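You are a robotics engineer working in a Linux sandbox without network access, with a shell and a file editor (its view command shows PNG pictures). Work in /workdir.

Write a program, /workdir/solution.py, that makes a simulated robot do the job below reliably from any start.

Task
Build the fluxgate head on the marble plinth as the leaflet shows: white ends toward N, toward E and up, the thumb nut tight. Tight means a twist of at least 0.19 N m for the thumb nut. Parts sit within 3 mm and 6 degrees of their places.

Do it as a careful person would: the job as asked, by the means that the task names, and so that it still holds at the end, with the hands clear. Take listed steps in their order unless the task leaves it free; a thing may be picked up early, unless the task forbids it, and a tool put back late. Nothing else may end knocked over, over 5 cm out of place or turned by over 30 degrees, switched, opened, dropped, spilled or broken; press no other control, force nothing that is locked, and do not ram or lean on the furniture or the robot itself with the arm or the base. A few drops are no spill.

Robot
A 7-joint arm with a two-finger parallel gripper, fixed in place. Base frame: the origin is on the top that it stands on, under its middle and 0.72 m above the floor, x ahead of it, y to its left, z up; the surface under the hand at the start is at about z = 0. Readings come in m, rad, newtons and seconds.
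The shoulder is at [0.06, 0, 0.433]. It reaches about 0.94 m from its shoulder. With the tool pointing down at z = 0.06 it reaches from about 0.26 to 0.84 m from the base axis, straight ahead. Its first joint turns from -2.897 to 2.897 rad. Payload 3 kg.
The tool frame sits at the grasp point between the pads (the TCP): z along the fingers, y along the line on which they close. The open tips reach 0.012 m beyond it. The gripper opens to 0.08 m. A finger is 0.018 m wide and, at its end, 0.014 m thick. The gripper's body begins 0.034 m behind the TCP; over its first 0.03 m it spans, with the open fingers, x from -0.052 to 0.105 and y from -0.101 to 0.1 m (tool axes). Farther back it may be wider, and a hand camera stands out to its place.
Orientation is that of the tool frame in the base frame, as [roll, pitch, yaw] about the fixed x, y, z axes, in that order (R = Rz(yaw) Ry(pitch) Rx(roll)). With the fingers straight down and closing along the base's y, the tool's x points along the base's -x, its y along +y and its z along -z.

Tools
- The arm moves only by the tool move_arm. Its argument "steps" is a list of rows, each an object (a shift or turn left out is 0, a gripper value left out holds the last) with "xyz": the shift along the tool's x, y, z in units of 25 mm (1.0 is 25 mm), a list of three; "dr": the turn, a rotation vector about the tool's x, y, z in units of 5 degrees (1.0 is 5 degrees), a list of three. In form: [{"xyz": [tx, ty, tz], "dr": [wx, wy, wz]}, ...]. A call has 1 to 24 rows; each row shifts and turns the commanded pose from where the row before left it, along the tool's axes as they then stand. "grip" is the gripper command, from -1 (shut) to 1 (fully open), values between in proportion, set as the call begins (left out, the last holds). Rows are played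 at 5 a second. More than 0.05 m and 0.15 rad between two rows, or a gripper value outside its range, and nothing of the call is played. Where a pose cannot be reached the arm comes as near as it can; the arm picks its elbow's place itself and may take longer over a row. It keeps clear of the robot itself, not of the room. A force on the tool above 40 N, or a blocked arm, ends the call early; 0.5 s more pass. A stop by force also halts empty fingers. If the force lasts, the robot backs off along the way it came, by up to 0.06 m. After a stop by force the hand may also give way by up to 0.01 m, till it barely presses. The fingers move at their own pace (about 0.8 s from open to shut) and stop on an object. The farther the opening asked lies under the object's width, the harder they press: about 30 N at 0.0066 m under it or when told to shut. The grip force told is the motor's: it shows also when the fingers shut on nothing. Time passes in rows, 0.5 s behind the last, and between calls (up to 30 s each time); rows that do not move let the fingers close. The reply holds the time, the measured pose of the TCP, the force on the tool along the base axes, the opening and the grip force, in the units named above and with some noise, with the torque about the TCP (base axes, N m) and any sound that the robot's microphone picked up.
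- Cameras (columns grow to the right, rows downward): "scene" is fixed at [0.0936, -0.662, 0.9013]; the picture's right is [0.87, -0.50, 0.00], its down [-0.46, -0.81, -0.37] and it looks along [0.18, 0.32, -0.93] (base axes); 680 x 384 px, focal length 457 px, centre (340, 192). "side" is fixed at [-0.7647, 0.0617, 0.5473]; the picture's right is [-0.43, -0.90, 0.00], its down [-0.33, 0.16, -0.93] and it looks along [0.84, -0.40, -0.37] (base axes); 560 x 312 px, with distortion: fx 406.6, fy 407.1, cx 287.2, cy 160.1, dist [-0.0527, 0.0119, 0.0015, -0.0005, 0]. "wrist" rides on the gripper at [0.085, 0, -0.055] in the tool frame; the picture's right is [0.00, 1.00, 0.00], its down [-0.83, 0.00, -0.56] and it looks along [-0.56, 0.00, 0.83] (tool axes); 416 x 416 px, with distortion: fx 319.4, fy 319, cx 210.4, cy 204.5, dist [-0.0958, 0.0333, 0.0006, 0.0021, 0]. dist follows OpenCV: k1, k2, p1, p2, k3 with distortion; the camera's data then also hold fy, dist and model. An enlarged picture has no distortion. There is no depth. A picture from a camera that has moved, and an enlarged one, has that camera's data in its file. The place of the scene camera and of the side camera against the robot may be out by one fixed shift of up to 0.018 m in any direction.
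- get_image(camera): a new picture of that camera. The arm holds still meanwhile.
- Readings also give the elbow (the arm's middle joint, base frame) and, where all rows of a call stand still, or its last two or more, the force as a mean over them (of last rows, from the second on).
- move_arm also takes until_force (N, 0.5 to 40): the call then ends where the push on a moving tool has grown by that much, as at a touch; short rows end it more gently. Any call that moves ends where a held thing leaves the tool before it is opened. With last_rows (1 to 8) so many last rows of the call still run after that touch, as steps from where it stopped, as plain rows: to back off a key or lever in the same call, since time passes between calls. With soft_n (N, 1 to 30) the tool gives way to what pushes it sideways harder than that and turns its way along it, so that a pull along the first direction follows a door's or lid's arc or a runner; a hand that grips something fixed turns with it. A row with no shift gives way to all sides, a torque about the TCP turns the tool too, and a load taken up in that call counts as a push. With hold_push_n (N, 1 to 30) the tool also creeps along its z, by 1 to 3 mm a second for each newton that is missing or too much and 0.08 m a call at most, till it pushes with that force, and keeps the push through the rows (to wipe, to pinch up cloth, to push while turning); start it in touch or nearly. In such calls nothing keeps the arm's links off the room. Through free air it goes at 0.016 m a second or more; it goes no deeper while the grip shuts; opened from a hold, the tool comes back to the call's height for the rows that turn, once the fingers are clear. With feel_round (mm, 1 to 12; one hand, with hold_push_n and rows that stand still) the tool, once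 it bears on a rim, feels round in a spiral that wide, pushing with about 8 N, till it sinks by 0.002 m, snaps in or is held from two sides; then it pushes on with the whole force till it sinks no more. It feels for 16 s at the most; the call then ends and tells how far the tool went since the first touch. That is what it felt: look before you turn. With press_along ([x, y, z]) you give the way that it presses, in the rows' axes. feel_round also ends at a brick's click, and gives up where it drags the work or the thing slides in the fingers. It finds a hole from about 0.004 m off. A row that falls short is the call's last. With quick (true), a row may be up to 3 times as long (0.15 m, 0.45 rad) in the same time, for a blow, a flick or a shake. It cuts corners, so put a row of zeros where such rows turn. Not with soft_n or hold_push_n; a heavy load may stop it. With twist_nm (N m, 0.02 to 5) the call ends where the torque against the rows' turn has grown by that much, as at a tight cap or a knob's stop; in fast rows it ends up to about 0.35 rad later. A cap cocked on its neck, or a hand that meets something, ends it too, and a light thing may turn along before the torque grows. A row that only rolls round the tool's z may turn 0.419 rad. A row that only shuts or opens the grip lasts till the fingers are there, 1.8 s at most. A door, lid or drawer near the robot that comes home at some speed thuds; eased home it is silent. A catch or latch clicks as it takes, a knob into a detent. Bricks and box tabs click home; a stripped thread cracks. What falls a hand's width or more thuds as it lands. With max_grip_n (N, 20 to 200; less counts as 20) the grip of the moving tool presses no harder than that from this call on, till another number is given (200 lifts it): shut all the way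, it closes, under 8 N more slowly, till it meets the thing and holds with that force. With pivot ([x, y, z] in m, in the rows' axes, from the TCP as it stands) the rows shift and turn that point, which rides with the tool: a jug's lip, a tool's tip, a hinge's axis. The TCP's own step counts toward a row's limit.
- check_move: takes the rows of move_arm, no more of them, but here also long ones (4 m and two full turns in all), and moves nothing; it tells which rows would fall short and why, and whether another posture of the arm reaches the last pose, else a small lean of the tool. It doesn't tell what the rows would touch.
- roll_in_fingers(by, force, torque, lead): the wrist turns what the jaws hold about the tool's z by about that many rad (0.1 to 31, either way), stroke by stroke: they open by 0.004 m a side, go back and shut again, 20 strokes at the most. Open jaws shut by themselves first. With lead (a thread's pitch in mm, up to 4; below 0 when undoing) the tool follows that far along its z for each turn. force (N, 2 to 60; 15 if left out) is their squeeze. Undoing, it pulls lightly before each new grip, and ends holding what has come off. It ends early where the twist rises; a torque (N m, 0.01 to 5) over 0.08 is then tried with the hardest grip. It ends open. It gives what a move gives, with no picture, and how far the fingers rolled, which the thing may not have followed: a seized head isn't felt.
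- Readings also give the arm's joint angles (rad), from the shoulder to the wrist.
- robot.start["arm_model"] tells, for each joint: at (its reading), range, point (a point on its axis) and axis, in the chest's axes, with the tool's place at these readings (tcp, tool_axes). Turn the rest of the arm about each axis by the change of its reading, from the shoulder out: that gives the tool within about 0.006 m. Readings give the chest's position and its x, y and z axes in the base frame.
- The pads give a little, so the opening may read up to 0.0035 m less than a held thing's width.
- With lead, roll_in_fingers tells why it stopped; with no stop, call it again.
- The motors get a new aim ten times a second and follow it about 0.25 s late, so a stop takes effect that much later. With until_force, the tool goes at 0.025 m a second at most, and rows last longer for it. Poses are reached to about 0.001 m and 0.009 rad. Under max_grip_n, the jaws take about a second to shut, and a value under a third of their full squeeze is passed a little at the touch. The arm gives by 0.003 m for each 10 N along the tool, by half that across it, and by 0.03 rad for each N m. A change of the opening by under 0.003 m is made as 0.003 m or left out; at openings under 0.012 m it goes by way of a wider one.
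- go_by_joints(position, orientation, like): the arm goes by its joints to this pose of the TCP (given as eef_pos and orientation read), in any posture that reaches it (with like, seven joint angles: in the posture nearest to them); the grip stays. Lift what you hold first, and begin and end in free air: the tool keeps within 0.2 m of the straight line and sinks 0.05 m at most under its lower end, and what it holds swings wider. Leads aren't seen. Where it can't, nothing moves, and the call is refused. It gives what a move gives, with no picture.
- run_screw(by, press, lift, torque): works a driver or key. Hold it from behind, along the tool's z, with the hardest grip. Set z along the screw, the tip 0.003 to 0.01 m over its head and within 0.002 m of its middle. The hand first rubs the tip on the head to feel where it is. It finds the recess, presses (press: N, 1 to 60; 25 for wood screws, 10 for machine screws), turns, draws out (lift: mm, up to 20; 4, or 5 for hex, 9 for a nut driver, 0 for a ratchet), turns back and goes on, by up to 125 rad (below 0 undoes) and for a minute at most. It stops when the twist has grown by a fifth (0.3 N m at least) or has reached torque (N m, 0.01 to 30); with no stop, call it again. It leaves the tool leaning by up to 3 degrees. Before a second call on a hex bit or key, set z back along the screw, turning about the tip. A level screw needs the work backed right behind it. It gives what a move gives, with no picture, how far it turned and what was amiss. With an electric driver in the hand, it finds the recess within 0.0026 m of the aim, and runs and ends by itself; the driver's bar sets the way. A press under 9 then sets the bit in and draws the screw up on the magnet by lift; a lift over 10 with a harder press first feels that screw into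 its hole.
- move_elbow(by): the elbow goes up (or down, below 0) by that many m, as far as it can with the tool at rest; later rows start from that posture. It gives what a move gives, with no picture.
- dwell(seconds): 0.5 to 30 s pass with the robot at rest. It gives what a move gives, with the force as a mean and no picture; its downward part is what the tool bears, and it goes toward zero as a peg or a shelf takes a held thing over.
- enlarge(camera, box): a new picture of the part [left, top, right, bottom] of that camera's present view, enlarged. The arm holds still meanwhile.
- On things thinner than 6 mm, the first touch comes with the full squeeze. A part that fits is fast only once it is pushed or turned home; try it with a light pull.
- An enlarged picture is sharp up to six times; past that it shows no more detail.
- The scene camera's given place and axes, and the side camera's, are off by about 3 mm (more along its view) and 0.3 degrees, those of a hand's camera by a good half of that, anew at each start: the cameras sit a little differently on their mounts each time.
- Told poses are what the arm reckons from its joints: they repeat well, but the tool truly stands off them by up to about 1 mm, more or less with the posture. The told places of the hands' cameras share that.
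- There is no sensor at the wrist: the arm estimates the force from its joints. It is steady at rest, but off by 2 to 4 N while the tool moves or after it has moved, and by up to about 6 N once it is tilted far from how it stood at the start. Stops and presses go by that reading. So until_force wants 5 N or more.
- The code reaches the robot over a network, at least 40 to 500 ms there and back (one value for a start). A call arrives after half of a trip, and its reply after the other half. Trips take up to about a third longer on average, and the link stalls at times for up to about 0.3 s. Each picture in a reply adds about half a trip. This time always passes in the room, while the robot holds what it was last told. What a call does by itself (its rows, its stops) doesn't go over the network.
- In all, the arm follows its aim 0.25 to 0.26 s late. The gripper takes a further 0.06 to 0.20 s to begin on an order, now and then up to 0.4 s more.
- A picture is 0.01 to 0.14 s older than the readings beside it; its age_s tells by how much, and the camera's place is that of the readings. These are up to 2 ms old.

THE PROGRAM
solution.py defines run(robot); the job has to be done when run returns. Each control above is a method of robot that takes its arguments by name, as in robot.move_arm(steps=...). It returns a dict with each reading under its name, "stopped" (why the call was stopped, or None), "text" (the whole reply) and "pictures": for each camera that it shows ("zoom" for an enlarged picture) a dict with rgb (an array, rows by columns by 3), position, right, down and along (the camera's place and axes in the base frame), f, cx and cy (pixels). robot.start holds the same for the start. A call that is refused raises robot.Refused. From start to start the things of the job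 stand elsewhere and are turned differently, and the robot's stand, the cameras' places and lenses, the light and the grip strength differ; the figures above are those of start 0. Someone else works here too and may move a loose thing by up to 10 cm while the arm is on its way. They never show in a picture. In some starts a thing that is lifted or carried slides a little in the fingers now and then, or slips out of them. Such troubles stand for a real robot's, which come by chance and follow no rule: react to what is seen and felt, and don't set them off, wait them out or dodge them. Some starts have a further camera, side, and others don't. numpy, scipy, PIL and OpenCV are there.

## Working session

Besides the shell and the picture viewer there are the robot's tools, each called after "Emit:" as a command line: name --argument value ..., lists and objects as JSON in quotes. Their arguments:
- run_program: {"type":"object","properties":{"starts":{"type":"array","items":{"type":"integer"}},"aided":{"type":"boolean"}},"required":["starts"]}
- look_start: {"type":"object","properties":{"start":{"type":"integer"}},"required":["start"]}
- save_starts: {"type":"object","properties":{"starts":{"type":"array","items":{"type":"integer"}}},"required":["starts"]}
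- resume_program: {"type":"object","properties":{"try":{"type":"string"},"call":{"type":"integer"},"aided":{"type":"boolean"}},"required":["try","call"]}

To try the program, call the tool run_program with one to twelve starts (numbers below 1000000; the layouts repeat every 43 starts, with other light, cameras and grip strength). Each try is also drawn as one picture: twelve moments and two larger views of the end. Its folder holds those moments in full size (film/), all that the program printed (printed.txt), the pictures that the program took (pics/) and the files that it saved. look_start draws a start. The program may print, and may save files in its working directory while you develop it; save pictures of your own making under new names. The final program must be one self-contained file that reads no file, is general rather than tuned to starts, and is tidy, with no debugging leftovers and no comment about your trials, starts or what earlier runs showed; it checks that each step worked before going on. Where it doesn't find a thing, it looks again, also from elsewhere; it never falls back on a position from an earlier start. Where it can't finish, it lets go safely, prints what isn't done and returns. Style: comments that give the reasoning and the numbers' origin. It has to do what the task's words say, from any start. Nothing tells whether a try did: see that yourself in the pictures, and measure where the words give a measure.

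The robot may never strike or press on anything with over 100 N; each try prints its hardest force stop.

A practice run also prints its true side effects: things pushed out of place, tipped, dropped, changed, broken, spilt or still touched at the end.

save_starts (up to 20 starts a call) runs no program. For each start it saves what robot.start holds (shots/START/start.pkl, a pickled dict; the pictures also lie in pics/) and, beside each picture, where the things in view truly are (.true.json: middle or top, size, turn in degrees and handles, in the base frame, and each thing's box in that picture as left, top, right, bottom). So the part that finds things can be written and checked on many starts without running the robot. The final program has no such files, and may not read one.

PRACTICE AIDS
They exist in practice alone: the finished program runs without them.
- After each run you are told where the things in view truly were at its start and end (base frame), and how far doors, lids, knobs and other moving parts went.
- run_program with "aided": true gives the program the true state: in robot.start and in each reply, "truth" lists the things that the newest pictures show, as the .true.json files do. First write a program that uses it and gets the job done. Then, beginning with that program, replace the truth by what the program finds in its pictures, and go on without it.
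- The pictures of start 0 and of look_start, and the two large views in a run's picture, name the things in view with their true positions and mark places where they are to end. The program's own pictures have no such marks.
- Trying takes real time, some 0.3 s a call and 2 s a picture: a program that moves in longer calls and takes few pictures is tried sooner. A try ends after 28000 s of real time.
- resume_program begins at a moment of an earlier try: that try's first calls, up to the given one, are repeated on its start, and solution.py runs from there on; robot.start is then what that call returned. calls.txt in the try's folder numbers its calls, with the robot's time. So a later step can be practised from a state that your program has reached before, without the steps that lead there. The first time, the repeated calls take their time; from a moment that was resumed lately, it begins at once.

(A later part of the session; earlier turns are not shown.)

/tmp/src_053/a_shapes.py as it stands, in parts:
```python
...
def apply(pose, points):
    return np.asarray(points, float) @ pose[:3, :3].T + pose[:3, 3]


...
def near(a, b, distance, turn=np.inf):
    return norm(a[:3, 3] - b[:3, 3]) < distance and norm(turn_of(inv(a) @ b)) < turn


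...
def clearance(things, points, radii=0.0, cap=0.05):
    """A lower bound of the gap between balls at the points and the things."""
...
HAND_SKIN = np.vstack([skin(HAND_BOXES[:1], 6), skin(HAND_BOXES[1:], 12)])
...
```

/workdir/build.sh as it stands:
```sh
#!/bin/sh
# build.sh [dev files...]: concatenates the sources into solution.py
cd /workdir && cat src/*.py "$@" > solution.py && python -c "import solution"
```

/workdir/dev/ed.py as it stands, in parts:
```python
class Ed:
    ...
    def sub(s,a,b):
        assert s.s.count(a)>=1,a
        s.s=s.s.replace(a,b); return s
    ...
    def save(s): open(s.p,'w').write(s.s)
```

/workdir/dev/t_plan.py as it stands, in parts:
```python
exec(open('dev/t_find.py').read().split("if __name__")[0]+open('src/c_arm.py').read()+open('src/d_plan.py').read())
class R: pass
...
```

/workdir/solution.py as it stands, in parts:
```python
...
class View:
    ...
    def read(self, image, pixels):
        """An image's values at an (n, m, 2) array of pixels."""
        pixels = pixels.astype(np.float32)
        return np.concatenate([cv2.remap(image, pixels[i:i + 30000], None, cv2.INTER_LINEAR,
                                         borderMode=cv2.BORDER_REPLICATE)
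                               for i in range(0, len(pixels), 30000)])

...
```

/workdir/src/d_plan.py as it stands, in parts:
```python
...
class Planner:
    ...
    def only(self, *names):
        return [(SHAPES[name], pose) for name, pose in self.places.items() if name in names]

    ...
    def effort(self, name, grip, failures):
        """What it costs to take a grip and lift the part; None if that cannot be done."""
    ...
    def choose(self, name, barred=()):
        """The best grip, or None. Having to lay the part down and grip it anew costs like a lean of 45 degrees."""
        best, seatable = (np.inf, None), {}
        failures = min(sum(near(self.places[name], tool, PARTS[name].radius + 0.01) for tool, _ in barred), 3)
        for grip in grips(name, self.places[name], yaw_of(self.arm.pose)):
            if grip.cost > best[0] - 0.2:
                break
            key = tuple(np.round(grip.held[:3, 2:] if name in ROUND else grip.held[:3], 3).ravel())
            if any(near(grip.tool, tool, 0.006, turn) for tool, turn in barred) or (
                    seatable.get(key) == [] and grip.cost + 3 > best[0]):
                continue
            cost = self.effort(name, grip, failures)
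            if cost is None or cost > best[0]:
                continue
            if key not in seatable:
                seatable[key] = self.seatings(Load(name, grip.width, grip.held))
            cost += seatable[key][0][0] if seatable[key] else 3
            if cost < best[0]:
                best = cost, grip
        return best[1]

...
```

```bash
cd /workdir && cp /tmp/src_053/d_plan.py src/d_plan.py && python - <<'EOF'
import sys; sys.path.insert(0,'dev')
from ed import Ed
Ed('src/d_plan.py').sub('''        best, seatable = (np.inf, None), {}
''','''        best, seatable = (np.inf, None), {}
        # In some postures the robot keeps the hand 45 mm off its own body, so grips that fail again and again move out.
        failures = sum(near(self.places[name], tool, 0.1) for tool, _ in barred)
        room = np.clip(0.015 * (failures - 1), 0, 0.045)
''').sub('''                continue
            cost = self.effort(name, grip)
''','''                continue
            if clearance(self.only('stand'), apply(grip.tool, HAND_SKIN)) < room:
                continue
            cost = self.effort(name, grip)
''').save()
EOF
python /tmp/t_329.py; awk 'length>120' src/*.py;  grep -v "^      q" runs/053_start329/trace.txt | grep -B3 -A22 "t=1241.9" | grep -v "fit#" | cut -c1-130
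```

```text
[170.0, 227.0] 47 0 20 1
[170.0, 227.0] 47 6 28 1
[170.0, 227.0] 57 0 22 2
[169.0, 228.0] 47 10 33 2
[178.0, 236.0] 47 24 48 2
[185.0, 243.0] 47 12 48 3
[185.0, 243.0] 47 24 56 3
choose red sensor cost 2.4 [177.6, 236.2, 15.8] yaw 47.1 tilt 24.0 x -12 o 0.028
play err [0.2, -0.0, -0.3] t=1238.6 [185.5, 281.9, 159.7] yaw 47.1 tilt 14.4 F=[-0.8, -1.1, 0.9] w=0.0801 
swing dq 0.07 q [1.0, 0.1, 0.1, 2.8, 0.1, 0.7, -3.0] t=1240.6 [198.6, 258.6, 160.2] yaw 46.8 tilt 24.1 F=[-0.4, -0.7, -1.0] w=0.08
swing dq 0.04 q [1.0, 0.4, 0.0, 2.7, 0.2, 0.5, -3.1] t=1241.9 [198.3, 258.0, 84.2] yaw 46.8 tilt 24.2 F=[-1.0, -0.2, -0.1] w=0.080
can_follow True
open_to 0.028 f=0.1 t=1243.7 [198.5, 258.8, 84.3] yaw 46.8 tilt 24.1 F=[-0.9, 0.4, -0.1] w=0.0282 
play err [-0.7, -0.3, -0.5] t=1246.2 [184.1, 243.6, 39.0] yaw 47.2 tilt 24.0 F=[-1.4, 0.1, 0.5] w=0.0282 
candidates red sensor 0.94@[169, 227, 8] 0.74@[198, 259, 8]
match red sensor [169.6, 227.7, 7.8] yaw -132.8 tilt 0.0
play err [0.3, 0.6, 0.3] t=1248.4 [184.1, 243.7, 36.2] yaw 47.2 tilt 23.9 F=[-0.9, 0.0, 0.1] w=0.0282 
play err [-0.2, -0.7, -0.3] t=1250.7 [177.5, 235.8, 15.5] yaw 47.2 tilt 23.9 F=[0.3, -0.8, -0.5] w=0.0282 
open_to 0.000 f=28.1 t=1252.5 [177.6, 235.8, 15.4] yaw 47.4 tilt 24.2 F=[-1.2, 0.0, -0.9] w=0.0132 
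play err [-0.4, 0.1, 0.6] t=1253.9 [177.3, 236.6, 36.4] yaw 47.2 tilt 23.9 F=[-1.0, 0.2, -1.7] w=0.0132 
play err [0.6, 0.3, -0.5] t=1255.5 [193.6, 253.2, 85.5] yaw 46.7 tilt 24.1 F=[-1.5, 0.3, -1.4] w=0.0132 
```

```bash
cd /workdir && ./build.sh && rm -rf /tmp/src_055 && cp -r src /tmp/src_055 && wc -l solution.py && grep -n "open(\|pickle\|truth\|print(" solution.py; grep -n -i "#.*\(trial\|earlier\| run \|start [0-9]\|debug\|todo\)" solution.py; python - <<'EOF'
import ast,re
src=open('/workdir/solution.py').read(); t=ast.parse(src); names=set()
for n in ast.walk(t):
    if isinstance(n,(ast.FunctionDef,ast.ClassDef)): names.add(n.name)
    if isinstance(n,(ast.Import,ast.ImportFrom)): names|={(a.asname or a.name) for a in n.names}
for n in t.body:
    if isinstance(n,ast.Assign): names|={m.id for x in n.targets for m in ast.walk(x) if isinstance(m,ast.Name)}
print('unused:',[n for n in names if len(re.findall(r'\b'+n+r'\b',src))<2])
EOF
```

```text
1769 solution.py
1728:                print(f'Once more: the {name} is not in its seat.')
1730:                print(f'Once more: {setback}.')
1765:        print(f'Stopped: {reason}.')
1769:    print(f'Not done: {", ".join(missing)}.' if missing else 'The head is built and the thumb nut is tight.')
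unused: []
```

Emit:
run_program --starts '[287,247,248,249,250,251,252,253,254,255,256,257]'

```text
start 287: the program ran to its end; ended at 1101 s after 512 calls; force stops 0; side effects: none; picture: runs/055_start287/film.png
truly, at the start (base frame, m): marble plinth middle [0.311, -0.426, 0.05], turned 162.0 degrees; fluxgate sensor middle [0.231, -0.261, 0.008], turned 120.0 degrees; fluxgate sensor middle [0.528, -0.327, 0.008], turned 154.0 degrees; fluxgate sensor middle [0.517, -0.395, 0.043], turned -25.0 degrees; clamp strap middle [0.518, -0.557, 0.019], turned 67.0 degrees; thumb nut middle [0.48, -0.462, 0.007], turned -96.0 degrees
truly, at the end (base frame, m): marble plinth middle [0.28, -0.478, 0.05], turned 165.0 degrees; fluxgate sensor middle [0.28, -0.478, 0.052], turned -104.0 degrees; fluxgate sensor middle [0.28, -0.478, 0.069], turned 165.0 degrees; fluxgate sensor middle [0.237, -0.502, 0.082], turned -56.0 degrees; clamp strap middle [0.275, -0.48, 0.093], turned -150.0 degrees; thumb nut middle [0.48, -0.462, 0.007], turned -96.0 degrees; leaflet middle [0.579, -0.152, 0.133], turned -32.0 degrees; sensor block middle [0.517, -0.395, 0.01], turned -25.0 degrees
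Once more: the plinth was not where it had been.
Once more: the arm did not get there: the held thing left the tool; the commanded pose is now the measured one.
Once more: the clamp strap is not in its seat.
Stopped: the clamp strap is nowhere to be seen.
Not done: clamp strap, thumb nut.

start 247: the program ran to its end; ended at 486 s after 222 calls; force stops 0; side effects: none; picture: runs/055_start247/film.png
truly, at the start (base frame, m): marble plinth middle [0.569, 0.224, 0.05], turned -83.0 degrees; fluxgate sensor middle [0.42, 0.371, 0.008], turned -137.0 degrees; fluxgate sensor middle [0.376, 0.21, 0.008], turned 151.0 degrees; fluxgate sensor middle [0.63, 0.394, 0.043], turned 8.0 degrees; clamp strap middle [0.712, 0.246, 0.019], turned 107.0 degrees; thumb nut middle [0.541, 0.442, 0.007], turned -87.0 degrees; strap rest middle [0.713, 0.244, 0.007], turned 107.0 degrees; sensor block middle [0.63, 0.394, 0.01], turned 8.0 degrees
truly, at the end (base frame, m): marble plinth middle [0.569, 0.223, 0.05], turned -83.0 degrees; fluxgate sensor middle [0.569, 0.224, 0.052], turned 7.0 degrees; fluxgate sensor middle [0.569, 0.224, 0.069], turned -83.0 degrees; fluxgate sensor middle [0.607, 0.194, 0.082], turned -13.0 degrees; clamp strap middle [0.57, 0.223, 0.082], turned -38.0 degrees; thumb nut middle [0.531, 0.253, 0.093], turned -105.0 degrees; sensor block middle [0.631, 0.394, 0.01], turned 8.0 degrees; strap rest middle [0.713, 0.244, 0.007], turned 110.0 degrees; leaflet middle [0.337, 0.536, 0.133], turned 13.0 degrees
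The head is built and the thumb nut is tight.

start 248: the program ran to its end; ended at 520 s after 223 calls; force stops 0; side effects: none; picture: runs/055_start248/film.png
truly, at the start (base frame, m): marble plinth middle [0.134, 0.483, 0.05], turned 67.0 degrees; fluxgate sensor middle [0.108, 0.325, 0.008], turned 70.0 degrees; fluxgate sensor middle [0.254, 0.406, 0.008], turned 47.0 degrees; fluxgate sensor middle [0.205, 0.635, 0.043], turned 90.0 degrees; clamp strap middle [0.281, 0.75, 0.019], turned 163.0 degrees; thumb nut middle [0.186, 0.701, 0.007], turned -80.0 degrees; leaflet middle [-0.153, 0.469, 0.133], turned 76.0 degrees
truly, at the end (base frame, m): marble plinth middle [0.134, 0.482, 0.05], turned 67.0 degrees; fluxgate sensor middle [0.134, 0.482, 0.052], turned 157.0 degrees; fluxgate sensor middle [0.134, 0.483, 0.069], turned 67.0 degrees; fluxgate sensor middle [0.116, 0.527, 0.082], turned 97.0 degrees; clamp strap middle [0.133, 0.484, 0.082], turned 112.0 degrees; thumb nut middle [0.151, 0.437, 0.093], turned -89.0 degrees; sensor block middle [0.206, 0.635, 0.01], turned 90.0 degrees; leaflet middle [-0.153, 0.469, 0.133], turned 76.0 degrees; strap rest middle [0.283, 0.749, 0.007], turned 162.0 degrees
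The head is built and the thumb nut is tight.

start 249: the program ran to its end; ended at 487 s after 220 calls; force stops 0; side effects: none; picture: runs/055_start249/film.png
truly, at the start (base frame, m): marble plinth middle [0.463, 0.47, 0.05], turned -152.0 degrees; fluxgate sensor middle [0.385, 0.296, 0.008], turned -56.0 degrees; fluxgate sensor middle [0.274, 0.417, 0.008], turned -174.0 degrees; fluxgate sensor middle [0.529, 0.621, 0.043], turned 38.0 degrees; clamp strap middle [0.625, 0.494, 0.019], turned 141.0 degrees; thumb nut middle [0.566, 0.574, 0.007], turned -154.0 degrees; leaflet middle [0.31, 0.657, 0.133], turned 33.0 degrees; strap rest middle [0.627, 0.493, 0.007], turned 141.0 degrees; sensor block middle [0.529, 0.621, 0.01], turned 38.0 degrees
truly, at the end (base frame, m): marble plinth middle [0.463, 0.47, 0.05], turned -152.0 degrees; fluxgate sensor middle [0.463, 0.471, 0.052], turned -62.0 degrees; fluxgate sensor middle [0.463, 0.471, 0.069], turned -152.0 degrees; fluxgate sensor middle [0.449, 0.424, 0.082], turned 37.0 degrees; clamp strap middle [0.462, 0.468, 0.082], turned -107.0 degrees; thumb nut middle [0.477, 0.516, 0.093], turned -169.0 degrees; sensor block middle [0.529, 0.621, 0.01], turned 38.0 degrees; leaflet middle [0.31, 0.657, 0.133], turned 33.0 degrees; strap rest middle [0.627, 0.493, 0.007], turned 141.0 degrees
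The head is built and the thumb nut is tight.

start 250: the program ran to its end; ended at 861 s after 332 calls; force stops 0; side effects: none; picture: runs/055_start250/film.png
truly, at the start (base frame, m): marble plinth middle [0.347, -0.226, 0.05], turned -133.0 degrees; fluxgate sensor middle [0.217, -0.367, 0.008], turned 116.0 degrees; fluxgate sensor middle [0.17, -0.238, 0.008], turned -99.0 degrees; fluxgate sensor middle [0.557, -0.301, 0.043], turned -10.0 degrees; clamp strap middle [0.484, -0.419, 0.019], turned 61.0 degrees; thumb nut middle [0.281, -0.494, 0.007], turned -5.0 degrees; leaflet middle [0.438, -0.005, 0.133], turned -27.0 degrees; sensor block middle [0.557, -0.301, 0.01], turned -10.0 degrees; strap rest middle [0.483, -0.421, 0.007], turned 61.0 degrees
truly, at the end (base frame, m): marble plinth middle [0.347, -0.225, 0.05], turned -133.0 degrees; fluxgate sensor middle [0.347, -0.225, 0.052], turned -42.0 degrees; fluxgate sensor middle [0.347, -0.226, 0.069], turned -133.0 degrees; fluxgate sensor middle [0.349, -0.273, 0.082], turned -24.0 degrees; clamp strap middle [0.347, -0.227, 0.082], turned -88.0 degrees; thumb nut middle [0.345, -0.177, 0.093], turned 128.0 degrees; leaflet middle [0.438, -0.005, 0.133], turned -27.0 degrees; sensor block middle [0.557, -0.301, 0.01], turned -10.0 degrees; strap rest middle [0.483, -0.421, 0.007], turned 60.0 degrees
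Once more: the hand did not get through: stopped in row 1: the held thing left the tool; the commanded pose is now the measured one.
Once more: the thumb nut has moved.
Once more: the hand did not get through: stopped in row 3: the held thing left the tool; the commanded pose is now the measured one.
Once more: the hand did not get through: stopped in row 1: the held thing left the tool; the commanded pose is now the measured one.
The head is built and the thumb nut is tight.

start 251: the program ran to its end; ended at 548 s after 248 calls; force stops 0; side effects: none; picture: runs/055_start251/film.png
truly, at the start (base frame, m): marble plinth middle [0.32, 0.324, 0.05], turned -124.0 degrees; fluxgate sensor middle [0.507, 0.307, 0.008], turned -99.0 degrees; fluxgate sensor middle [0.377, 0.122, 0.008], turned -40.0 degrees; fluxgate sensor middle [0.414, 0.503, 0.043], turned 96.0 degrees; clamp strap middle [0.543, 0.468, 0.019], turned 179.0 degrees; thumb nut middle [0.44, 0.421, 0.007], turned 78.0 degrees; strap rest middle [0.545, 0.468, 0.007], turned 179.0 degrees; sensor block middle [0.414, 0.503, 0.01], turned 96.0 degrees; leaflet middle [0.172, 0.498, 0.133], turned 63.0 degrees
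truly, at the end (base frame, m): marble plinth middle [0.32, 0.324, 0.05], turned -124.0 degrees; fluxgate sensor middle [0.32, 0.324, 0.052], turned -34.0 degrees; fluxgate sensor middle [0.32, 0.325, 0.069], turned -124.0 degrees; fluxgate sensor middle [0.33, 0.277, 0.082], turned 89.0 degrees; clamp strap middle [0.32, 0.322, 0.082], turned -79.0 degrees; thumb nut middle [0.31, 0.371, 0.093], turned 73.0 degrees; leaflet middle [0.172, 0.498, 0.133], turned 63.0 degrees; sensor block middle [0.415, 0.504, 0.01], turned 96.0 degrees; strap rest middle [0.545, 0.468, 0.007], turned 179.0 degrees
Once more: the hand did not get through: stopped in row 3: the held thing left the tool; the commanded pose is now the measured one.
The head is built and the thumb nut is tight.

start 252: the program ran to its end; ended at 502 s after 219 calls; force stops 0; side effects: none; picture: runs/055_start252/film.png
truly, at the start (base frame, m): marble plinth middle [0.465, -0.02, 0.05], turned 2.0 degrees; fluxgate sensor middle [0.307, 0.022, 0.008], turned 117.0 degrees; fluxgate sensor middle [0.283, -0.217, 0.008], turned -47.0 degrees; fluxgate sensor middle [0.623, -0.026, 0.043], turned -18.0 degrees; clamp strap middle [0.741, -0.094, 0.019], turned 86.0 degrees; thumb nut middle [0.323, -0.108, 0.007], turned 40.0 degrees
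truly, at the end (base frame, m): marble plinth middle [0.465, -0.02, 0.05], turned 2.0 degrees; fluxgate sensor middle [0.465, -0.02, 0.052], turned 92.0 degrees; fluxgate sensor middle [0.465, -0.02, 0.069], turned 2.0 degrees; fluxgate sensor middle [0.498, 0.015, 0.082], turned -15.0 degrees; clamp strap middle [0.466, -0.019, 0.082], turned 47.0 degrees; thumb nut middle [0.432, -0.055, 0.093], turned -9.0 degrees; sensor block middle [0.623, -0.026, 0.01], turned -18.0 degrees; leaflet middle [0.505, 0.224, 0.133], turned 6.0 degrees; strap rest middle [0.741, -0.096, 0.007], turned 86.0 degrees
The head is built and the thumb nut is tight.

start 253: the program ran to its end; ended at 560 s after 254 calls; force stops 0; side effects: none; picture: runs/055_start253/film.png
truly, at the start (base frame, m): marble plinth middle [0.066, -0.477, 0.05], turned -66.0 degrees; fluxgate sensor middle [-0.047, -0.323, 0.008], turned -161.0 degrees; fluxgate sensor middle [0.005, -0.233, 0.008], turned 166.0 degrees; fluxgate sensor middle [0.218, -0.639, 0.043], turned -63.0 degrees; clamp strap middle [0.086, -0.771, 0.019], turned 29.0 degrees; thumb nut middle [0.029, -0.631, 0.007], turned -165.0 degrees
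truly, at the end (base frame, m): marble plinth middle [0.066, -0.476, 0.05], turned -66.0 degrees; fluxgate sensor middle [0.066, -0.476, 0.052], turned 24.0 degrees; fluxgate sensor middle [0.066, -0.476, 0.069], turned -66.0 degrees; fluxgate sensor middle [0.111, -0.493, 0.082], turned -85.0 degrees; clamp strap middle [0.068, -0.478, 0.082], turned -21.0 degrees; thumb nut middle [0.021, -0.459, 0.093], turned 180.0 degrees; sensor block middle [0.218, -0.639, 0.01], turned -63.0 degrees; leaflet middle [0.328, -0.317, 0.133], turned -77.0 degrees; strap rest middle [0.084, -0.772, 0.007], turned 29.0 degrees
Once more: the hand did not get through: stopped in row 5: the held thing left the tool; the commanded pose is now the measured one.
The head is built and the thumb nut is tight.

start 254: the program ran to its end; ended at 573 s after 225 calls; force stops 0; side effects: none; picture: runs/055_start254/film.png
truly, at the start (base frame, m): marble plinth middle [0.453, -0.122, 0.05], turned 116.0 degrees; fluxgate sensor middle [0.194, -0.062, 0.008], turned -58.0 degrees; fluxgate sensor middle [0.282, -0.191, 0.008], turned -29.0 degrees; fluxgate sensor middle [0.589, -0.041, 0.043], turned 26.0 degrees; clamp strap middle [0.629, -0.153, 0.019], turned 129.0 degrees; thumb nut middle [0.408, 0.066, 0.007], turned -89.0 degrees
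truly, at the end (base frame, m): marble plinth middle [0.453, -0.122, 0.05], turned 116.0 degrees; fluxgate sensor middle [0.452, -0.122, 0.052], turned -153.0 degrees; fluxgate sensor middle [0.453, -0.122, 0.069], turned 116.0 degrees; fluxgate sensor middle [0.407, -0.106, 0.082], turned 6.0 degrees; clamp strap middle [0.451, -0.121, 0.082], turned 161.0 degrees; thumb nut middle [0.498, -0.137, 0.093], turned -134.0 degrees; sensor block middle [0.589, -0.041, 0.01], turned 26.0 degrees; strap rest middle [0.631, -0.155, 0.007], turned 129.0 degrees; leaflet middle [0.433, 0.238, 0.133], turned 14.0 degrees
The head is built and the thumb nut is tight.

start 255: the program ran to its end; ended at 420 s after 226 calls; force stops 0; side effects: none; picture: runs/055_start255/film.png
truly, at the start (base frame, m): marble plinth middle [0.341, -0.407, 0.05], turned -40.0 degrees; fluxgate sensor middle [0.229, -0.512, 0.008], turned -176.0 degrees; fluxgate sensor middle [0.382, -0.289, 0.008], turned 153.0 degrees; fluxgate sensor middle [0.47, -0.321, 0.043], turned -39.0 degrees; clamp strap middle [0.413, -0.594, 0.019], turned 15.0 degrees; thumb nut middle [0.578, -0.272, 0.007], turned -139.0 degrees; sensor block middle [0.47, -0.321, 0.01], turned -39.0 degrees; leaflet middle [0.428, -0.058, 0.133], turned -43.0 degrees; strap rest middle [0.411, -0.594, 0.007], turned 15.0 degrees
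truly, at the end (base frame, m): marble plinth middle [0.341, -0.407, 0.05], turned -40.0 degrees; fluxgate sensor middle [0.341, -0.407, 0.052], turned 50.0 degrees; fluxgate sensor middle [0.341, -0.407, 0.069], turned -40.0 degrees; fluxgate sensor middle [0.388, -0.403, 0.082], turned -49.0 degrees; clamp strap middle [0.344, -0.407, 0.082], turned 5.0 degrees; thumb nut middle [0.59, -0.293, 0.007], turned -138.0 degrees; sensor block middle [0.47, -0.321, 0.01], turned -39.0 degrees; leaflet middle [0.428, -0.058, 0.133], turned -43.0 degrees; strap rest middle [0.412, -0.595, 0.007], turned 15.0 degrees
Once more: the green sensor has moved.
Once more: there is no free way for the arm.
Once more: there is no free way for the arm.
Once more: there is no free way for the arm.
Once more: there is no free way for the arm.
Once more: there is no free way for the arm.
Once more: there is no free way for the arm.
Once more: there is no free way for the arm.
Once more: there is no free way for the arm.
Once more: there is no free way for the arm.
Once more: there is no free way for the arm.
Once more: there is no free way for the arm.
Once more: there is no free way for the arm.
Once more: there is no free way for the arm.
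Once more: there is no free way for the arm.
Once more: there is no free way for the arm.
Once more: there is no free way for the arm.
Stopped: the thumb nut could not be put in.
Not done: thumb nut.

start 256: the program ran to its end; ended at 598 s after 238 calls; force stops 0; side effects: none; picture: runs/055_start256/film.png
truly, at the start (base frame, m): marble plinth middle [0.25, -0.389, 0.05], turned 59.0 degrees; fluxgate sensor middle [0.006, -0.363, 0.008], turned -28.0 degrees; fluxgate sensor middle [0.098, -0.285, 0.008], turned 99.0 degrees; fluxgate sensor middle [0.305, -0.251, 0.043], turned -1.0 degrees; clamp strap middle [0.507, -0.414, 0.019], turned 31.0 degrees; thumb nut middle [0.301, -0.527, 0.007], turned -152.0 degrees; sensor block middle [0.305, -0.251, 0.01], turned -1.0 degrees; strap rest middle [0.506, -0.415, 0.007], turned 31.0 degrees; leaflet middle [0.378, -0.076, 0.133], turned -33.0 degrees
truly, at the end (base frame, m): marble plinth middle [0.25, -0.389, 0.05], turned 59.0 degrees; fluxgate sensor middle [0.25, -0.389, 0.052], turned 149.0 degrees; fluxgate sensor middle [0.25, -0.389, 0.069], turned 59.0 degrees; fluxgate sensor middle [0.239, -0.342, 0.082], turned -17.0 degrees; clamp strap middle [0.249, -0.387, 0.082], turned 104.0 degrees; thumb nut middle [0.261, -0.436, 0.093], turned -168.0 degrees; sensor block middle [0.305, -0.251, 0.01], turned -1.0 degrees; strap rest middle [0.505, -0.415, 0.007], turned 31.0 degrees; leaflet middle [0.378, -0.076, 0.133], turned -33.0 degrees
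The head is built and the thumb nut is tight.

start 257: the program ran to its end; ended at 496 s after 237 calls; force stops 0; side effects: none; picture: runs/055_start257/film.png
truly, at the start (base frame, m): marble plinth middle [0.098, -0.525, 0.05], turned -86.0 degrees; fluxgate sensor middle [-0.044, -0.338, 0.008], turned -127.0 degrees; fluxgate sensor middle [0.272, -0.454, 0.008], turned 110.0 degrees; fluxgate sensor middle [0.325, -0.542, 0.043], turned -69.0 degrees; clamp strap middle [0.193, -0.744, 0.019], turned 49.0 degrees; thumb nut middle [0.254, -0.624, 0.007], turned -10.0 degrees; leaflet middle [0.439, -0.347, 0.133], turned -46.0 degrees; sensor block middle [0.325, -0.542, 0.01], turned -69.0 degrees
truly, at the end (base frame, m): marble plinth middle [0.098, -0.524, 0.05], turned -87.0 degrees; fluxgate sensor middle [0.098, -0.524, 0.052], turned 3.0 degrees; fluxgate sensor middle [0.098, -0.524, 0.069], turned -87.0 degrees; fluxgate sensor middle [0.134, -0.556, 0.082], turned -97.0 degrees; clamp strap middle [0.099, -0.526, 0.082], turned -42.0 degrees; thumb nut middle [0.062, -0.492, 0.093], turned -30.0 degrees; sensor block middle [0.325, -0.542, 0.01], turned -69.0 degrees; strap rest middle [0.192, -0.745, 0.007], turned 49.0 degrees; leaflet middle [0.439, -0.347, 0.133], turned -46.0 degrees
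The head is built and the thumb nut is tight.
```

```bash
cd /workdir && ls && wc -l src/*.py && cat src/d_plan.py
```

```text
build.sh
dev
pics
runs
sheet.py
shots
solution.py
src
start0
  382 src/a_shapes.py
  248 src/b_vision.py
  161 src/c_arm.py
  328 src/d_plan.py
  650 src/e_job.py
 1769 total


# ---------------------------------------------------------------- planning

SHAPES = {'plinth': PLINTH, 'block': BLOCK, 'rest': REST, 'table': TABLE, **PARTS,
          'leaflet': LEAFLET, 'wall': WALL, 'stand': STAND}
FURNITURE = ('leaflet', 'wall')
ROUND = ('blue sensor', 'thumb nut')        # about their z

HOVER = 0.075       # the camera has a part in the middle of its picture from this far back
POISE = 0.026       # from this far back the fingertips are just clear of any part
TRAVEL = 0.16       # the fingertips then pass 28 mm over the finished head
# How far over its seat each part is still 4 mm clear of what takes it.
ENTRY = {'red sensor': 0.013, 'green sensor': 0.013, 'blue sensor': 0.036, 'clamp strap': 0.047, 'thumb nut': 0.017}
FIRST_TURN = 1.5    # rad: the nut is turned so far onto its thread before the fingers first open

# How each part can lie on the bare table, the handiest way first.
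LIES = {'red sensor': [frame(0.008 * UP)], 'green sensor': [frame(0.008 * UP)],
        'blue sensor': [SAME, frame(0.008 * UP, (0, np.pi / 2, 0))], 'clamp strap': [SAME], 'thumb nut': [SAME]}

Grip = namedtuple('Grip', 'cost tool opening width held')
Load = namedtuple('Load', 'name width held')        # held: the part's pose in the tool frame


def upright(name, pose):
    """Whether it is a round part on end, which is the same from all sides."""
    return name in ROUND and abs(pose[2, 2]) > 0.95


def holds(name, pose):
    """Where the fingers can take a part: (cost, yaws, point, width, fingertips' level) in the base frame."""
    if upright(name, pose):
        # High on the rod, to end over its socket; on the nut's disc, to end over the strap.
        spots = [(0, (0, 0, 66), 16, 11) if name == 'blue sensor' else (0, (0, 0, 8.5), 25.8, 5.5)]
    elif name == 'blue sensor':
        spots = [(abs(z - 66) / 15, (0, 0, z), 14.3 if 28 < z < 54 else 16, 6.5) for z in (66, 52, 38, 24, 10)]
    elif name == 'thumb nut':
        spots = [(0, (0, 0, 8.5), 25.8, 9)]
    elif name == 'clamp strap':
        # The strap ends on the green sensor, so no fingertip may stand out under it.
        # A deeper hold serves only to fetch it.
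        spots = [(abs(x) / 15 + extra, (x, 0, 4.5), 26 + x / 12, below) for x in (0, -20, 20, -44, 44)
                 for extra, below in ((0, 3.7), (1, 10), (2, 16.5))]
    else:
        spots = [(abs(x) / 15, (x, 0, 0), 15.7 if abs(x) > 30 else 14.1, 6.5) for x in (0, -12, 12, -22, 22, -41, 41)]
    along = np.arctan2(*pose[1::-1, 2 if name in ROUND else 0])
    yaws = all_round(24) if upright(name, pose) else along + all_round(2)
    points = apply(pose, np.array([spot[1] for spot in spots]) * MM)
    bottom = apply(pose, PARTS[name].corners)[:, 2].min()
    found = [(cost, yaws, point, width * MM, point[2] - below * MM)
             for (cost, _, width, below), point in zip(spots, points)]
    if name == 'blue sensor' and abs(pose[2, 2]) < 0.05:        # by its ends, should it have rolled against something
        found += [(4, yaws + np.pi / 2, points[2] + apply(flat(0, 0, along), (0, aside * MM, 0)), 76 * MM, bottom + MM)
                  for aside in (0, 5, -5)]
    return [(*hold, max(level, min(bottom, 0.004) + MM)) for *hold, level in found]


def both_ways(*degrees):
    return np.unique([degrees, np.negative(degrees)]) * DEG


def grips(name, pose, heading=0.0):
    """The ways to take a part, the plainest first, and of equals the one nearest to a heading.

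    The hand may lean along the pads (pitch) or across them (roll). It may also come
    askew onto a long part, which then turns to the pads as they close.
    """
    def price(yaw, pitch, roll, skew):
        cost = (abs(pitch) / 15 + abs(roll) / 4 + abs(skew) / 10) / DEG
        if name in ROUND and pose[2, 2] < 0.95:     # fallen over: the farther the hand can right it the better
            cost += angle(-pointing_down(yaw, pitch)[:3, 2], pose[:3, 2]) / (4 * DEG)
        return cost

    lying_long = name != 'thumb nut' and not upright(name, pose)
    leans = list(itertools.product(both_ways(0, 6, 12, 24, 35, 45),
                                   both_ways(0, 8, 18, 28) if name == 'clamp strap' else both_ways(0, 8),
                                   both_ways(0, 10, 20, 30, 45, 60) if lying_long else both_ways(0)))
    ways = [(cost + price(yaw, *lean), yaw, *lean, *hold)
            for cost, yaws, *hold in holds(name, pose) for yaw in yaws for lean in leans]
    for cost, yaw, pitch, roll, skew, point, width, level in sorted(
            ways, key=lambda way: way[0] - 0.07 * math.cos(way[1] - heading)):
        tool = pointing_down(yaw, pitch, roll)
        # 7 mm of air at each pad, but 3 mm in a roll, which takes the lower finger toward the table.
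        span = width / np.cos(skew) + 0.018 * abs(np.tan(skew))
        opening = min(round(span + (0.006 if roll else 0.014), 3), 0.08)
        way = tool[2, :3] * (1, 0, 1) / norm(tool[2, 0:3:2])            # upward, along the pads
        lowest = -np.abs(tool[2, :3]) @ (0.009, opening / 2 + 0.014, TIP)
        rise = (level - lowest - point[2]) / (way @ tool[2, :3])
        cover = np.abs(way) @ (0.009, 0, TIP) - rise                    # of the pads beyond the part's middle
        # Askew, the pads' edges touch first. One that comes onto the part's end squeezes it out.
        edge = norm(point - apply(pose, PARTS[name].middle)) + (0.009 + width / 2 * abs(np.sin(skew))) / np.cos(skew)
        flank = min(PARTS[name].radius, 0.048) + 0.005
        if 3 * MM < cover < 12 * MM and span < 0.077 and (skew == 0 or edge < flank):
            tool[:3, 3] = point + tool[:3, :3] @ way * rise
            turned = frame(point) @ flat(0, 0, skew) @ frame(-point) @ tool
            yield Grip(cost, turned, opening, width, inv(tool) @ pose)


def spins(name):
    """The turns that leave a part's place as it is."""
    return [flat(0, 0, yaw * DEG) for yaw in (range(0, 360, 15) if name in ROUND else (0,))]


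class Planner:
    """Chooses grips and ways that the arm reaches and that touch nothing else."""

    def __init__(self, arm, places):
        self.arm, self.chain, self.places = arm, arm.chain, places

    def things(self, *but):
        return [(SHAPES[name], pose) for name, pose in self.places.items() if name not in but]

    def only(self, *names):
        return [(SHAPES[name], pose) for name, pose in self.places.items() if name in names]

    def hand_gap(self, tool, opening, name=None, load=None):
        """The room round the hand, less 3 mm for its body and 8 mm toward the furniture, which is known less well.

        The fingers come near things only by feel, and may touch the named part. A load counts as part of the hand.
        """
        fingers, body = apply(tool, finger_skin(round(opening, 3))), apply(tool, HAND_SKIN)
        carried = apply(tool @ load.held, PARTS[load.name].skin) if load else np.empty((0, 3))
        gap = clearance(self.things(*FURNITURE), body, 0.003)
        if gap > 0:
            gap = clearance(self.only(*FURNITURE), np.vstack([carried, body]), 0.008, gap)
        if gap > 0:
            gap = clearance(self.things(name), np.vstack([carried, fingers]), 0, gap)
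        return gap

    def arm_gap(self, joints):
        return clearance(self.things('stand'), *self.chain.balls(joints))

    def follow(self, path, opening, name=None, load=None):
        """The postures at a path's corners, or None if the arm cannot follow it freely.

        The elbow stays straight up unless a joint would then come near its limit.
        """
        if (not self.chain.spans(path[0]) or self.hand_gap(path[0], opening, name, load) <= 0
                or any(self.hand_gap(pose, opening, name, load) <= 0 for pose in stations(path, 0.015, 0.15))):
            return None
        best = 0.0, None
        for swivel in (0, 0.4, -0.4, 0.8, -0.8):
            joints, postures = self.chain.guess(path[0], swivel), []
            for pose in path:
                joints = self.chain.solve(pose, joints)
                if joints is None or self.arm_gap(joints) <= 0:
                    break
                postures.append(joints)
            else:
                slack = min(map(self.chain.slack, postures))
                if slack > best[0] + (0.05 if best[1] else 0):
                    best = slack, postures
            if best[0] > 0.12:
                break
        return best[1]

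    def aloft(self, pose, height=0.0):
        """The pose lifted to a height, and shifted to where the arm is neither folded nor stretched.

        The wrist is 0.21 m behind the TCP and 0.088 m nearer the base; the elbow has room to
        spare while it is 0.235 to 0.69 m from the shoulder. On high it gets 0.2 rad of room,
        for the robot would ease a folded elbow by swinging it aside, maybe toward the wall.
        """
        pose = raised(pose, max(height - pose[2, 3], 0))
        *across, up = apply(pose, (0, 0, -0.21)) - self.chain.shoulder
        least, most = 0.088 + np.sqrt(np.maximum(np.square((0.28 if height else 0.235, 0.69)) - up ** 2, 0))
        return frame(np.r_[across, 0] * (np.clip(norm(across), least, most) / norm(across) - 1)) @ pose

    def approach(self, tool):
        """The way out from a grip for the empty hand, up to where it looks at the part."""
        return [tool, backed(tool, POISE), self.aloft(backed(tool, HOVER))]

    def lift(self, tool):
        """The way out with a part: straight up first, and farther from the block or the plinth, which have holes."""
        rise = 0.05 if tool[2, 3] > 0.045 else 0.02
        return [tool, raised(tool, rise), self.aloft(backed(raised(tool, rise), HOVER - rise))]

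    def entrance(self, tool, name):
        """The way out from a berth, up to where the hand looks at it."""
        return [tool, raised(tool, ENTRY[name]), self.aloft(raised(tool, ENTRY[name] + 0.05))]

    def strain(self, path, opening, name):
        """What it costs to have the tool at the start of a path and leave by it; None if that cannot be done."""
        postures = self.follow([*path, self.aloft(path[-1], TRAVEL)], opening, name)
        if postures is None:
            return None
        tight = max(0.0, 1 - min(map(self.chain.slack, postures)) / 0.3)
        return 2 * tight ** 3 + 2 * abs(postures[0][2]) + 0.1 * abs(postures[0][6] - self.arm.joints[6])

    def berths(self, load, place):
        """(cost, tool pose) for each free way of holding the load at a place, the cheapest first."""
        found = []
        for spin in spins(load.name):
            tool = place @ spin @ inv(load.held)
            if tool[2, 2] < -0.5:
                cost = self.strain(self.entrance(tool, load.name), load.width + 0.005, load.name)
                if cost is not None:
                    found.append((cost, tool))
        return sorted(found, key=lambda berth: berth[0])

    def seatings(self, load):
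        """The berths at the load's seat. The nut has to lie on the tool's z, and the wrist needs room to turn it."""
        seat = self.places['plinth'] @ SEATS[load.name]
        if load.name != 'thumb nut':
            return self.berths(load, seat)
        if load.held[2, 2] > -np.cos(4 * DEG) or norm(apply(load.held, 0.0085 * UP)[:2]) > 3 * MM:
            return []
        return [(cost, tool) for cost, tool in self.berths(load, seat)
                if self.follow([tool, tool @ flat(0, 0, FIRST_TURN)], load.width, load.name)]

    def effort(self, name, grip):
        """What it costs to take a grip and lift the part; None if that cannot be done."""
        def room(pose):
            points = apply(pose, PARTS[name].skin)
            return min(clearance(self.things(name, 'table', 'block', 'rest'), points),
                       clearance(self.only(*FURNITURE), points, 0.008))

        cost = self.strain(self.approach(grip.tool), grip.opening, name)
        if cost is None or room(grip.tool @ grip.held) < min(0.003, room(self.places[name]) - 1e-4):
            return None         # out of reach, or the part would turn into something
        if self.strain(self.lift(grip.tool), grip.width, name) is None:
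            return None
        gap = clearance(self.things(name, 'table'), apply(grip.tool, HAND_SKIN))
        return grip.cost + cost + max(0.0, 2 - gap / 0.01)      # under 20 mm of room count against it

    def choose(self, name, barred=()):
        """The best grip, or None. Having to lay the part down and grip it anew costs like a lean of 45 degrees."""
        best, seatable = (np.inf, None), {}
        # In some postures the robot keeps the hand 45 mm off its own body, so grips that fail again and again move out.
        failures = sum(near(self.places[name], tool, 0.1) for tool, _ in barred)
        room = np.clip(0.015 * (failures - 1), 0, 0.045)
        for grip in grips(name, self.places[name], yaw_of(self.arm.pose)):
            if grip.cost > best[0] - 0.2:
                break
            key = tuple(np.round(grip.held[:3, 2:] if name in ROUND else grip.held[:3], 3).ravel())
            if any(near(grip.tool, tool, 0.006, turn) for tool, turn in barred) or (
                    seatable.get(key) == [] and grip.cost + 3 > best[0]):
                continue
            if clearance(self.only('stand'), apply(grip.tool, HAND_SKIN)) < room:
                continue
            cost = self.effort(name, grip)
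            if cost is None or cost > best[0]:
                continue
            if key not in seatable:
                seatable[key] = self.seatings(Load(name, grip.width, grip.held))
            cost += seatable[key][0][0] if seatable[key] else 3
            if cost < best[0]:
                best = cost, grip
        return best[1]

    def drag(self, name):
        """A way to draw a part into the open under the shut fingertips: the tool's pose on it, and the shift."""
        pose, others = self.places[name], self.things(name, 'table')
        points = apply(pose, PARTS[name].skin)

        def room(shift):
            return clearance(others, points + shift + 0.002 * UP, cap=0.1)

        # A round part on its side rolls at half the fingertips' pace, and has left them behind after 24 mm.
        rolls = name in ROUND and not upright(name, pose)
        least = min(room(0), 0.003) - MM
        ways = [way for way in ring(1, 0, 16) if all(room(way * far) > least for far in (0.015, 0.03))]
        topples = name == 'blue sensor' and not rolls
        for way in [] if topples else sorted(ways, key=lambda way: -room(way * 0.04))[:5]:
            shift = way * 0.024 / max(norm(np.cross(way, pose[:3, 2])) * rolls, 0.5)
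            for pitch, (_, _, point, *_), yaw in itertools.product(
                    np.array([0, 6, 12, 24]) * DEG, holds(name, pose), all_round(24)):
                top = points[norm((points - point)[:, :2], axis=1) < 0.015, 2].max()
                tool = pointing_down(yaw, -pitch)
                tool[:3, 3] = (*point[:2], top) - 0.003 * way - apply(tool, (0.009 * np.sign(pitch), 0, TIP))
                over = raised(tool, 0.004)      # the last bit is by feel
                if (self.strain(self.approach(over), 0, name) is not None
                        and self.strain([over, *self.approach(frame(shift) @ over)], 0, name) is not None):
                    return tool, shift
        raise Setback(f'the hand cannot get at the {name}')

    def layby(self, load):
        """A berth on the bare table, if possible one from which a plain grip takes the load to its seat."""
        name, here = load.name, self.arm.pose[:3, 3]
        # The table's top reaches well beyond this stretch in front of the leaflet, where the parts lie.
        spots = apply(self.places['leaflet'], box(np.arange(-0.25, 0.31, 0.04), np.arange(-0.44, -0.16, 0.04), (0,)))
        awkward = np.abs(norm(spots[:, :2] - self.chain.shoulder[:2], axis=1) - 0.48)
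        spots = [spot for spot in spots[np.argsort(norm(spots - here, axis=1) + 2 * awkward)]
                 if clearance(self.things('table'), spot[None] + 0.01 * UP, cap=0.1) > PARTS[name].radius + 0.02][:20]
        yaws = yaw_of(self.arm.pose @ load.held) + np.array([0, 30, -30, 60, -60, 90, -90, 140, -140]) * DEG
        found = []
        for lie, spot in itertools.product(LIES[name], spots):
            for yaw in yaws[:1] if upright(name, lie) else yaws:
                place = flat(*spot[:2], yaw) @ frame(-apply(lie, PARTS[name].middle) * (1, 1, 0)) @ lie
                # After a deep hold the fingertips reach the table first, and the part falls the last millimetres.
                tips = apply(place @ inv(load.held), finger_skin(round(load.width + 0.005, 3)))[:, 2].min()
                for _, tool in self.berths(load, raised(place, 0 if name in ROUND else max(0.0005 - tips, 0)))[:1]:
                    _, plainest = next(itertools.groupby(grips(name, place), key=lambda grip: grip.cost))
                    if any(self.strain(self.approach(grip.tool), grip.opening, name) is not None
                           and self.seatings(Load(name, grip.width, grip.held)) for grip in plainest):
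                        return tool
                    found.append(tool)
        return found[0] if found else self.tipping(load, spots)

    def tipping(self, load, spots):
        """A berth for a load that cannot be laid flat: as nearly upright as may be, to tip the rest by itself.

        Near the table the hand can turn through 75 degrees, so a nut that is upside down comes onto its edge first.
        """
        name, width, held = load
        points = np.vstack([apply(held, PARTS[name].corners), finger_skin(round(width + 0.005, 3))])
        pitches = sorted(np.arange(-45, 61, 3) * DEG, key=lambda pitch: -(pointing_down(0, pitch) @ held)[2, 2])
        yaws = yaw_of(self.arm.pose) + np.array([0, 45, -45, 90, -90, 135, -135, 180]) * DEG
        for pitch, spot, yaw in itertools.product(pitches, spots, yaws):
            tool = pointing_down(yaw, pitch)
            tool[:3, 3] = spot + UP * (0.0005 - apply(tool, points)[:, 2].min())
            if self.strain(self.entrance(tool, name), width + 0.005, name) is not None:
                return tool
        raise Setback(f'there is no place to lay the {name} down')

    def route(self, way, opening, name=None, load=None):
        """How to get to the outer end of a way: the pose to rise to, then the postures to swing through."""
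        here = self.arm.pose
        hang = here[2, 3] - apply(here @ load.held, PARTS[load.name].corners)[:, 2].min() if load else 0
        for height in TRAVEL + max(hang - 0.02, 0) + np.array([0, 0.06, 0.12, 0.2]):
            up = self.aloft(here, height)
            start = self.chain.solve(up, self.arm.joints, slack=-0.2)       # the robot's own elbow may do better
            down = self.follow([*way, self.aloft(way[-1], height)], opening, name)
            if start is not None and down is not None and all(
                    min(self.hand_gap(self.chain.place(joints)[0], opening, name, load), self.arm_gap(joints)) > 0
                    for joints in np.linspace(start, down[-1], 25)[1:]):
                return up, down[-1], down[-2]
        raise Setback('there is no free way for the arm')
```

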